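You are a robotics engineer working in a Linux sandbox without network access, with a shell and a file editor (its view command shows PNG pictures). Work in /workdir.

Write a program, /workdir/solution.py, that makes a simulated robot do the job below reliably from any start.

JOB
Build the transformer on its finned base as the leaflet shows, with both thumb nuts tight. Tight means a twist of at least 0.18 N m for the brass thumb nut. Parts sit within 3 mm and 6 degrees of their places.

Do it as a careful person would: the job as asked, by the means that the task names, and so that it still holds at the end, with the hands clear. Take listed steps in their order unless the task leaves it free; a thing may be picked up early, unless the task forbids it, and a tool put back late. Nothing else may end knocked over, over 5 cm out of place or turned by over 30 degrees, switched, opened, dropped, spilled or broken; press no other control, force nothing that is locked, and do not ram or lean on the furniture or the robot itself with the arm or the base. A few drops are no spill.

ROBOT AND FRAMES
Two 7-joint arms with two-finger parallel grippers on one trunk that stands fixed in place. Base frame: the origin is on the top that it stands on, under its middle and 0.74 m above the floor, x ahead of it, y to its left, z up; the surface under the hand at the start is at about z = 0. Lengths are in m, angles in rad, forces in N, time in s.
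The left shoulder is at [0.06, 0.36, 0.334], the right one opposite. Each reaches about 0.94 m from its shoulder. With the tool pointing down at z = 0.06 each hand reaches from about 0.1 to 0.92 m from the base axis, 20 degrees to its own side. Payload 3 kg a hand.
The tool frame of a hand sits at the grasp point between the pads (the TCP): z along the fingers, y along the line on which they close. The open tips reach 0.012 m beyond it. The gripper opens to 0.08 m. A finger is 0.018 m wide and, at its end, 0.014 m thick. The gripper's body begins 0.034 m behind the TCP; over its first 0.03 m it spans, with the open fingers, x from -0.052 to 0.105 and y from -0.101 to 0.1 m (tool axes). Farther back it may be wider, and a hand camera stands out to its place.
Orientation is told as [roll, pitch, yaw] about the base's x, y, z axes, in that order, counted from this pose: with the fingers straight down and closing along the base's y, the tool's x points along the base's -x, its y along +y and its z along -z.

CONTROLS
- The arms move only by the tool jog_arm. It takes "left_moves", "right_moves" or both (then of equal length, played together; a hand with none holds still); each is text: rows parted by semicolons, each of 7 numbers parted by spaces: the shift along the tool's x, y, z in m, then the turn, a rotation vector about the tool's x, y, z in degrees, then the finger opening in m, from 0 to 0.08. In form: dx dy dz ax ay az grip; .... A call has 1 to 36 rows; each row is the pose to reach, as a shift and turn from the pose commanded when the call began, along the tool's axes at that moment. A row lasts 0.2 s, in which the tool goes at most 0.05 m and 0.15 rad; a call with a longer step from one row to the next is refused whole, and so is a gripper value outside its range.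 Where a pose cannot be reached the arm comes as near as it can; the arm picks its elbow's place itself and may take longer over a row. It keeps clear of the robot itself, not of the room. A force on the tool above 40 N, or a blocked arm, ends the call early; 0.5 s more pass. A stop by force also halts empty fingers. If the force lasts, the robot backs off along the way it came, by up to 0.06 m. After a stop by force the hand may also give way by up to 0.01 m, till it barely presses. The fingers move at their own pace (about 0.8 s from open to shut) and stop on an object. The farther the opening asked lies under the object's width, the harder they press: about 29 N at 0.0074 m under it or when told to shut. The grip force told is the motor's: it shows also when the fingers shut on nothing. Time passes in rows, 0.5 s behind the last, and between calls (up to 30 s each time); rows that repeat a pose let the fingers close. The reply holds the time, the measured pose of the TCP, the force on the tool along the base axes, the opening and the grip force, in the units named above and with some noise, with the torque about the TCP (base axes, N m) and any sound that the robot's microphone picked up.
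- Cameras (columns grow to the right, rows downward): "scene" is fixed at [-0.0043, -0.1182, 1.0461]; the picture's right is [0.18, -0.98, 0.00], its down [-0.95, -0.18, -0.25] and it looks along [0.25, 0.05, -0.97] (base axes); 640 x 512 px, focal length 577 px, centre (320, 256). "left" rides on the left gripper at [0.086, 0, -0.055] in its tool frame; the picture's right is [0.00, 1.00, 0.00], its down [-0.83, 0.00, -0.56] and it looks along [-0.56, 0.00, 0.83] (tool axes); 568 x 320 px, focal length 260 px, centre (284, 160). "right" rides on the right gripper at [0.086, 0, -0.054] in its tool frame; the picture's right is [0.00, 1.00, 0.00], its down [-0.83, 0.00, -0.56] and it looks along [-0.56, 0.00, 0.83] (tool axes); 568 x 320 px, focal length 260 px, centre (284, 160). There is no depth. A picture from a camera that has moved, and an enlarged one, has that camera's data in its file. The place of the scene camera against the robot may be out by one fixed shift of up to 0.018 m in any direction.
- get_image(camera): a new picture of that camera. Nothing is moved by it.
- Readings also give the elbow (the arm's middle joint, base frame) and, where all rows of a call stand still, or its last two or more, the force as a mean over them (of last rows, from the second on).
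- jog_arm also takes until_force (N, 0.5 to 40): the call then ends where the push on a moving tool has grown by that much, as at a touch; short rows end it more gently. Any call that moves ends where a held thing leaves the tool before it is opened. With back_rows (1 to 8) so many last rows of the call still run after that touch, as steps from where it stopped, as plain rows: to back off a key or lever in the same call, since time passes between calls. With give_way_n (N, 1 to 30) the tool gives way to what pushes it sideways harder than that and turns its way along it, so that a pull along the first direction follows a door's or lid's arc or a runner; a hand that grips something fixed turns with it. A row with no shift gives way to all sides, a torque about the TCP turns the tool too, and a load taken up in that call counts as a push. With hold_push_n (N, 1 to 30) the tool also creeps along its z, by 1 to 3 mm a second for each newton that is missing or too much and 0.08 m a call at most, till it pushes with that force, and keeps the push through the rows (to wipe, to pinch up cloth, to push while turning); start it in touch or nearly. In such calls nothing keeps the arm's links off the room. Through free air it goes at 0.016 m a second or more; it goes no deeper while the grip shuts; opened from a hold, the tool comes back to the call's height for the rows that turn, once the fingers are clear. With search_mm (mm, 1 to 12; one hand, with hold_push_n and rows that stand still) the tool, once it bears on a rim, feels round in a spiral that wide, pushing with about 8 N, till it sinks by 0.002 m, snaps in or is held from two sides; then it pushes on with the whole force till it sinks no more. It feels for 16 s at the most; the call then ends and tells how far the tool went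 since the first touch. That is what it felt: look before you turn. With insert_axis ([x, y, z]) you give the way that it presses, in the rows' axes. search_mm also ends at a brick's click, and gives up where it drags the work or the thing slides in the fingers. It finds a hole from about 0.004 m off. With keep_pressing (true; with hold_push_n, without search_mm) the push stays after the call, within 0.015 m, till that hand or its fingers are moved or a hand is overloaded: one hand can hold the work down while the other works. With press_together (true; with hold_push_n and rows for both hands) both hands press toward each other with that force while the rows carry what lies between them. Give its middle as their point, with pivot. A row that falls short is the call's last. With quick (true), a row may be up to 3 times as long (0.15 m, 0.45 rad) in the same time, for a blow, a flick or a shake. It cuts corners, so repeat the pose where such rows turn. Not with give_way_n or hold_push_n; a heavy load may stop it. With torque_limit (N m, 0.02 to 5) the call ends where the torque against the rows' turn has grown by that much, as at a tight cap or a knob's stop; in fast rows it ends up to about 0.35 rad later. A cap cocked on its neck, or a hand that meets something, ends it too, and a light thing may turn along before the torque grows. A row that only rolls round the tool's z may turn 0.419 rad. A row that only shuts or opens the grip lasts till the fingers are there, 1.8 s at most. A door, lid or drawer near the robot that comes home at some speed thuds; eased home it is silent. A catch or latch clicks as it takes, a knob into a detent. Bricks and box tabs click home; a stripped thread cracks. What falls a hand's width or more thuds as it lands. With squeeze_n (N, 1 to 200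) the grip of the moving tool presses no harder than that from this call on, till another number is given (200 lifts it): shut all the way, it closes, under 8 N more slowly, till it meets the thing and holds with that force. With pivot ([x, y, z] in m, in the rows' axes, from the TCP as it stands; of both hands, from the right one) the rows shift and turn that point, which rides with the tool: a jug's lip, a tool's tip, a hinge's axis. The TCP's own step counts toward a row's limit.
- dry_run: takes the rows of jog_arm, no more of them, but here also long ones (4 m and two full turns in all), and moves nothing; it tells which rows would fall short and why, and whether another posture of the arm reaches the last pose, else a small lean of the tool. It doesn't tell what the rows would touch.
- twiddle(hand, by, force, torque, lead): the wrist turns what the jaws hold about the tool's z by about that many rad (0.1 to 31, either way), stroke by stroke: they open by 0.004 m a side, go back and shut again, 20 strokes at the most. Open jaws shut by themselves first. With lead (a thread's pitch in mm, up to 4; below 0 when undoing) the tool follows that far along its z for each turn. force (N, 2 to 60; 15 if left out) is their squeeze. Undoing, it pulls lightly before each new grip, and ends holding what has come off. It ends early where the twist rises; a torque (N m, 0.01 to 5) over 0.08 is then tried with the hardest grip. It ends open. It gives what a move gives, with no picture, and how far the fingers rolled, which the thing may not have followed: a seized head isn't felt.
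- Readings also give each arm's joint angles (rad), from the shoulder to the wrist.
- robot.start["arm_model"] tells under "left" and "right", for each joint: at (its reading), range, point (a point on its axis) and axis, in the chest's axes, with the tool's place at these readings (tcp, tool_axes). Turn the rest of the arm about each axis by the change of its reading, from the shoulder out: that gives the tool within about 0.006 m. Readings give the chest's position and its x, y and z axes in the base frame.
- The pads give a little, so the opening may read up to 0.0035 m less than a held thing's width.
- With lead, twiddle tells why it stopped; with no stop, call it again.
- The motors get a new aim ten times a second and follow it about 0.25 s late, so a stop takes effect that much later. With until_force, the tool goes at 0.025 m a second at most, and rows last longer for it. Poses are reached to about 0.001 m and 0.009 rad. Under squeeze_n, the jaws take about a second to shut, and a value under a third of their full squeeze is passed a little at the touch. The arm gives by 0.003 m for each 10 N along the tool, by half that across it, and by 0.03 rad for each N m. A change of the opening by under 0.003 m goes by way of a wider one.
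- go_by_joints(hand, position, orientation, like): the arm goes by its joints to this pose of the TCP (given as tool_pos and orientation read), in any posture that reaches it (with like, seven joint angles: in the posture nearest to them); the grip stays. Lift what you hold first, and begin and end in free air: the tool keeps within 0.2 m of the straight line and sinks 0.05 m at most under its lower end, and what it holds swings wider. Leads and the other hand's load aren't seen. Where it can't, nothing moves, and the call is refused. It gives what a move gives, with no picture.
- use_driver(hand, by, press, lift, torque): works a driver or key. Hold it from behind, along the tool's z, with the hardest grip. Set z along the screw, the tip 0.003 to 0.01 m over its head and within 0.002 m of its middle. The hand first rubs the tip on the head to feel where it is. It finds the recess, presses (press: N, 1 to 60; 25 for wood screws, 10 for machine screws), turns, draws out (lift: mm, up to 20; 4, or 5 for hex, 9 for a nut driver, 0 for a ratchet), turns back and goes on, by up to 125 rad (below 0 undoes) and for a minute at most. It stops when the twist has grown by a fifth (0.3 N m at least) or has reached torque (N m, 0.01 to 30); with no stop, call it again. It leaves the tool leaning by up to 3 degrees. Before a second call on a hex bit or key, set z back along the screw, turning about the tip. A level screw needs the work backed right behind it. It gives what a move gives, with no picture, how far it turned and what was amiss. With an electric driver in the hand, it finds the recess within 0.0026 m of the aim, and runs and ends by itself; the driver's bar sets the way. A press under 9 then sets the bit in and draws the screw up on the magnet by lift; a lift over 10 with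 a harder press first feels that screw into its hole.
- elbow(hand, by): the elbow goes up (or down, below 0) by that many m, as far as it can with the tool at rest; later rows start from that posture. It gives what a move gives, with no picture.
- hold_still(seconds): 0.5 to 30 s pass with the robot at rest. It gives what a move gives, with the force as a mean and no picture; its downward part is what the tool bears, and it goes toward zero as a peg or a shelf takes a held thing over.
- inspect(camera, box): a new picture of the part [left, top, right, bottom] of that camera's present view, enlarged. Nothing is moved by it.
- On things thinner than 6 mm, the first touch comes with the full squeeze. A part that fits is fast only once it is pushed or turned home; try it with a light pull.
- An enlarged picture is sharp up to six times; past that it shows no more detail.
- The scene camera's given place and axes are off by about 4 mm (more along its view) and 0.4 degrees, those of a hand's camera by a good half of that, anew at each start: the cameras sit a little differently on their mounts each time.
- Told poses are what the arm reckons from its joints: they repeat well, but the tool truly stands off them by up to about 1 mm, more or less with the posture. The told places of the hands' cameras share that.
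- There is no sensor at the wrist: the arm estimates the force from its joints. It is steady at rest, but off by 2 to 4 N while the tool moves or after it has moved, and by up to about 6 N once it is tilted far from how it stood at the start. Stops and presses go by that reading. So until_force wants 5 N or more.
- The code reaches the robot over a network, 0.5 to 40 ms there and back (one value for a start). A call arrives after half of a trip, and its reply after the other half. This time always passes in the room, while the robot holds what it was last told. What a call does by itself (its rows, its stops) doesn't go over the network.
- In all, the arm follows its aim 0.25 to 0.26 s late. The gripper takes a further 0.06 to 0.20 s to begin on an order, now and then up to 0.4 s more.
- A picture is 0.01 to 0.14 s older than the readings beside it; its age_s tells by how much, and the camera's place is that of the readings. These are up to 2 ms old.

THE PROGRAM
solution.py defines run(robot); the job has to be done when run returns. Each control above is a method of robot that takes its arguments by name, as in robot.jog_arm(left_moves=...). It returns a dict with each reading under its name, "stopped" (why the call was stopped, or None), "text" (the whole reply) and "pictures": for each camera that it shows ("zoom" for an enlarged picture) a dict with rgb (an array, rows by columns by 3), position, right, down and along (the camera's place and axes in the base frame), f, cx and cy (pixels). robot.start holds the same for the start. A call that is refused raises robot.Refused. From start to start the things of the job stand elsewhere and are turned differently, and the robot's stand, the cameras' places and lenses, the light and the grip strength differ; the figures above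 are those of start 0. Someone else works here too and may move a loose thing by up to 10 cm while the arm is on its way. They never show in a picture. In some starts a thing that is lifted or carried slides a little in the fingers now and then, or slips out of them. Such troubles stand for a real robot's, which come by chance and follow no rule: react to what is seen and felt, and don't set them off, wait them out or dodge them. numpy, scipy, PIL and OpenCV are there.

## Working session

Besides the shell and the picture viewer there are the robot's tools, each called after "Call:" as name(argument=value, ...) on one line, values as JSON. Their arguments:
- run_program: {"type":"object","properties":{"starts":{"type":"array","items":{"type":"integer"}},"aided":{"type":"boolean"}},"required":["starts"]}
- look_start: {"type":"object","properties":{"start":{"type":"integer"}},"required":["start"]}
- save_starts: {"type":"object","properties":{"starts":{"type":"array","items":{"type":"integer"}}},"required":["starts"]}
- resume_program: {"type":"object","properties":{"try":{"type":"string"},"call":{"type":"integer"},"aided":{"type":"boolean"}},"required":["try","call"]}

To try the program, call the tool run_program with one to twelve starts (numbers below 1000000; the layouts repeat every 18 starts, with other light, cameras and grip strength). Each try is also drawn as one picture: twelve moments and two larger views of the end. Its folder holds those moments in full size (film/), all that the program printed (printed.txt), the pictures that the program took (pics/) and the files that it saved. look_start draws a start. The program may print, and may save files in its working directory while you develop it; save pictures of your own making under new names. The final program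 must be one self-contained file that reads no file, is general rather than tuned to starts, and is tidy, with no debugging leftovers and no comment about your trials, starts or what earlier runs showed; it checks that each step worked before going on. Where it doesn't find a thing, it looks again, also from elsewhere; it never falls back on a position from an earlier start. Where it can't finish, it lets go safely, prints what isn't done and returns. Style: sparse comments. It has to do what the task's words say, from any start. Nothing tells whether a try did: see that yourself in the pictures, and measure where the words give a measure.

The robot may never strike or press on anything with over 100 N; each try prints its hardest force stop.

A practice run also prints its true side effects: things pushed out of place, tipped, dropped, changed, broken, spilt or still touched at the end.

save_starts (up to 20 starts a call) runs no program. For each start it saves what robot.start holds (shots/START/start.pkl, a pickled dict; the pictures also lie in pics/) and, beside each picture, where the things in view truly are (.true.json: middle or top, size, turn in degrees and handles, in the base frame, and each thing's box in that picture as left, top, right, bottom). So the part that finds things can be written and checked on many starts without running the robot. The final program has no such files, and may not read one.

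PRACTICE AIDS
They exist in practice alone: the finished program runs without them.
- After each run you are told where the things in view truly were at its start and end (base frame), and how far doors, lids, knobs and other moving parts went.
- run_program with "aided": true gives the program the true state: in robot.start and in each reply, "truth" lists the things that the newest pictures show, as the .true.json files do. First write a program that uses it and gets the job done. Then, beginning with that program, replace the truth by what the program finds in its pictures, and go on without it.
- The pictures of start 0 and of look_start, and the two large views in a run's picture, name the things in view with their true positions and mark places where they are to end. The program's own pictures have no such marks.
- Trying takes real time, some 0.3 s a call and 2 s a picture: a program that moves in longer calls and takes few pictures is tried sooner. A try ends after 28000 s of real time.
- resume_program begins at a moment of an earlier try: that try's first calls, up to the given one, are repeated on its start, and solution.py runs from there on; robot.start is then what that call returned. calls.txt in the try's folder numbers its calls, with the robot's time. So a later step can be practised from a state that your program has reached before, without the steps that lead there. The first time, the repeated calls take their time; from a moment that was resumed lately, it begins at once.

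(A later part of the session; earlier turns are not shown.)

View /workdir/runs/064_start293/film.png

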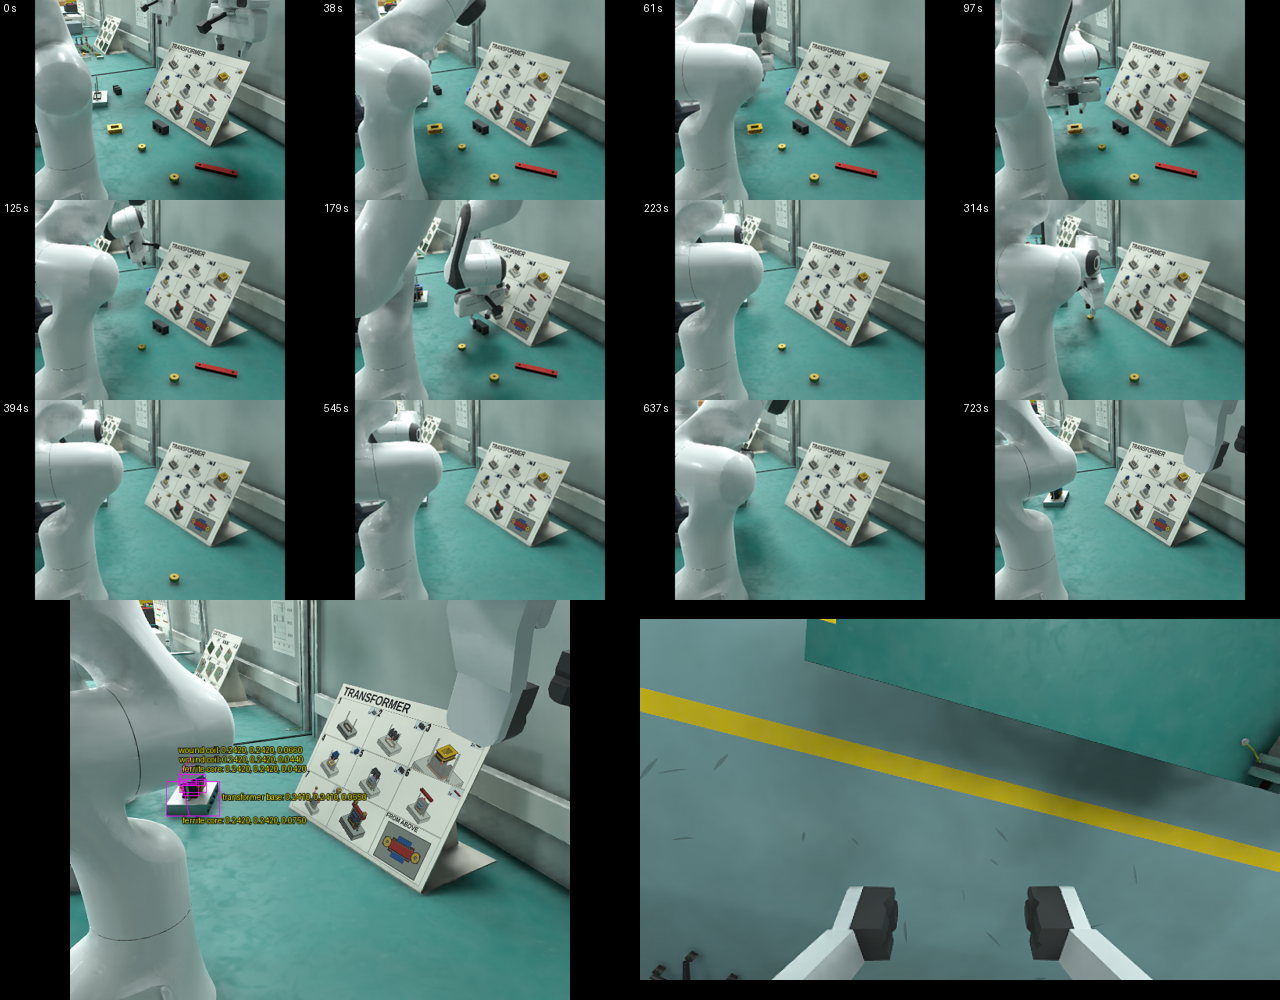

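View /workdir/my/v293.png

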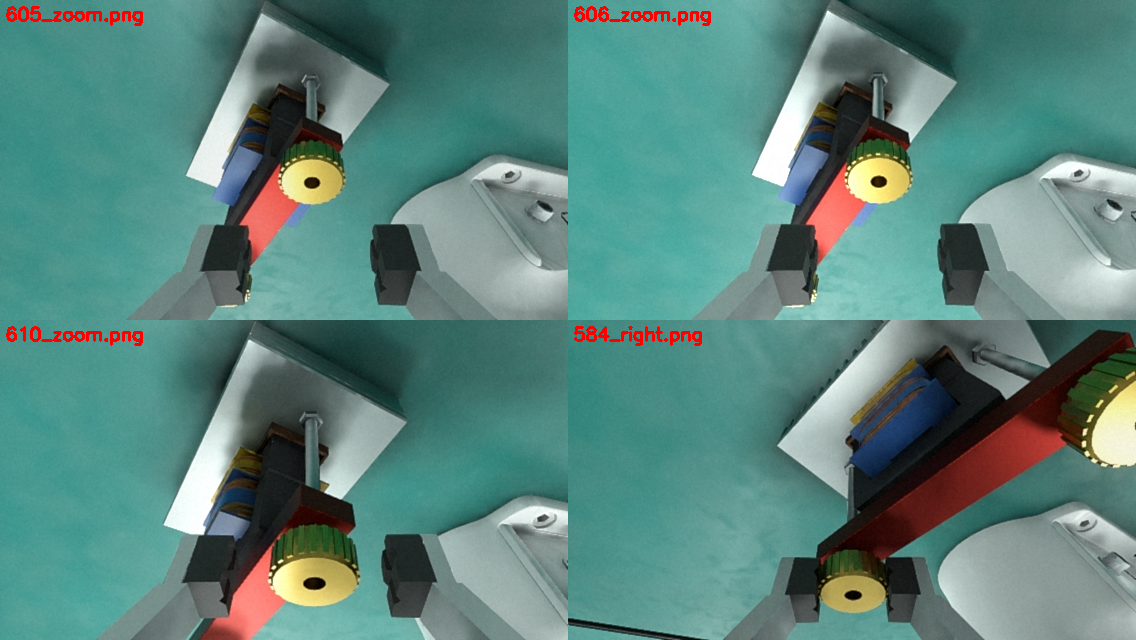

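View /workdir/runs/064_start291/film.png

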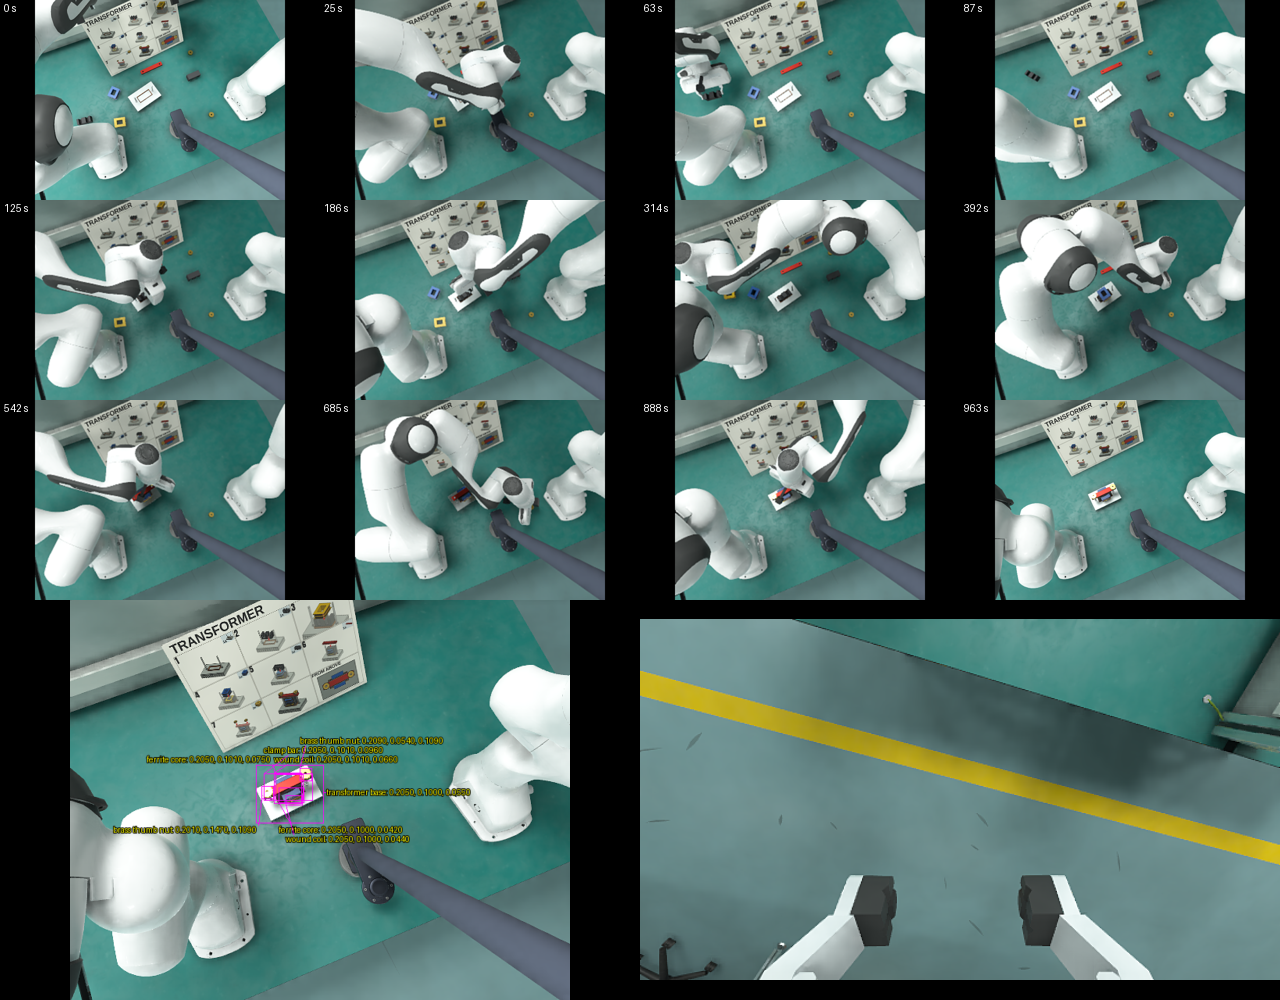

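```bash
cd /workdir && cmp solution.py runs/064_start298/solution.py && echo "same as tested" && grep -nE "_p\(|truth|open\(|imwrite|pickle|start [0-9]" solution.py; grep -n "^import\|^from" solution.py; cat runs/064_start*/printed.txt | grep -c "left the tool"; grep -l "left the tool" runs/064_start*/printed.txt | wc -l; grep -l "not where it was" runs/064_start*/printed.txt | wc -l
```

```text
same as tested
2:from itertools import product
4:import cv2
5:import numpy as np
6:from scipy.linalg import block_diag
7:from scipy.spatial.transform import Rotation
6
4
5
```

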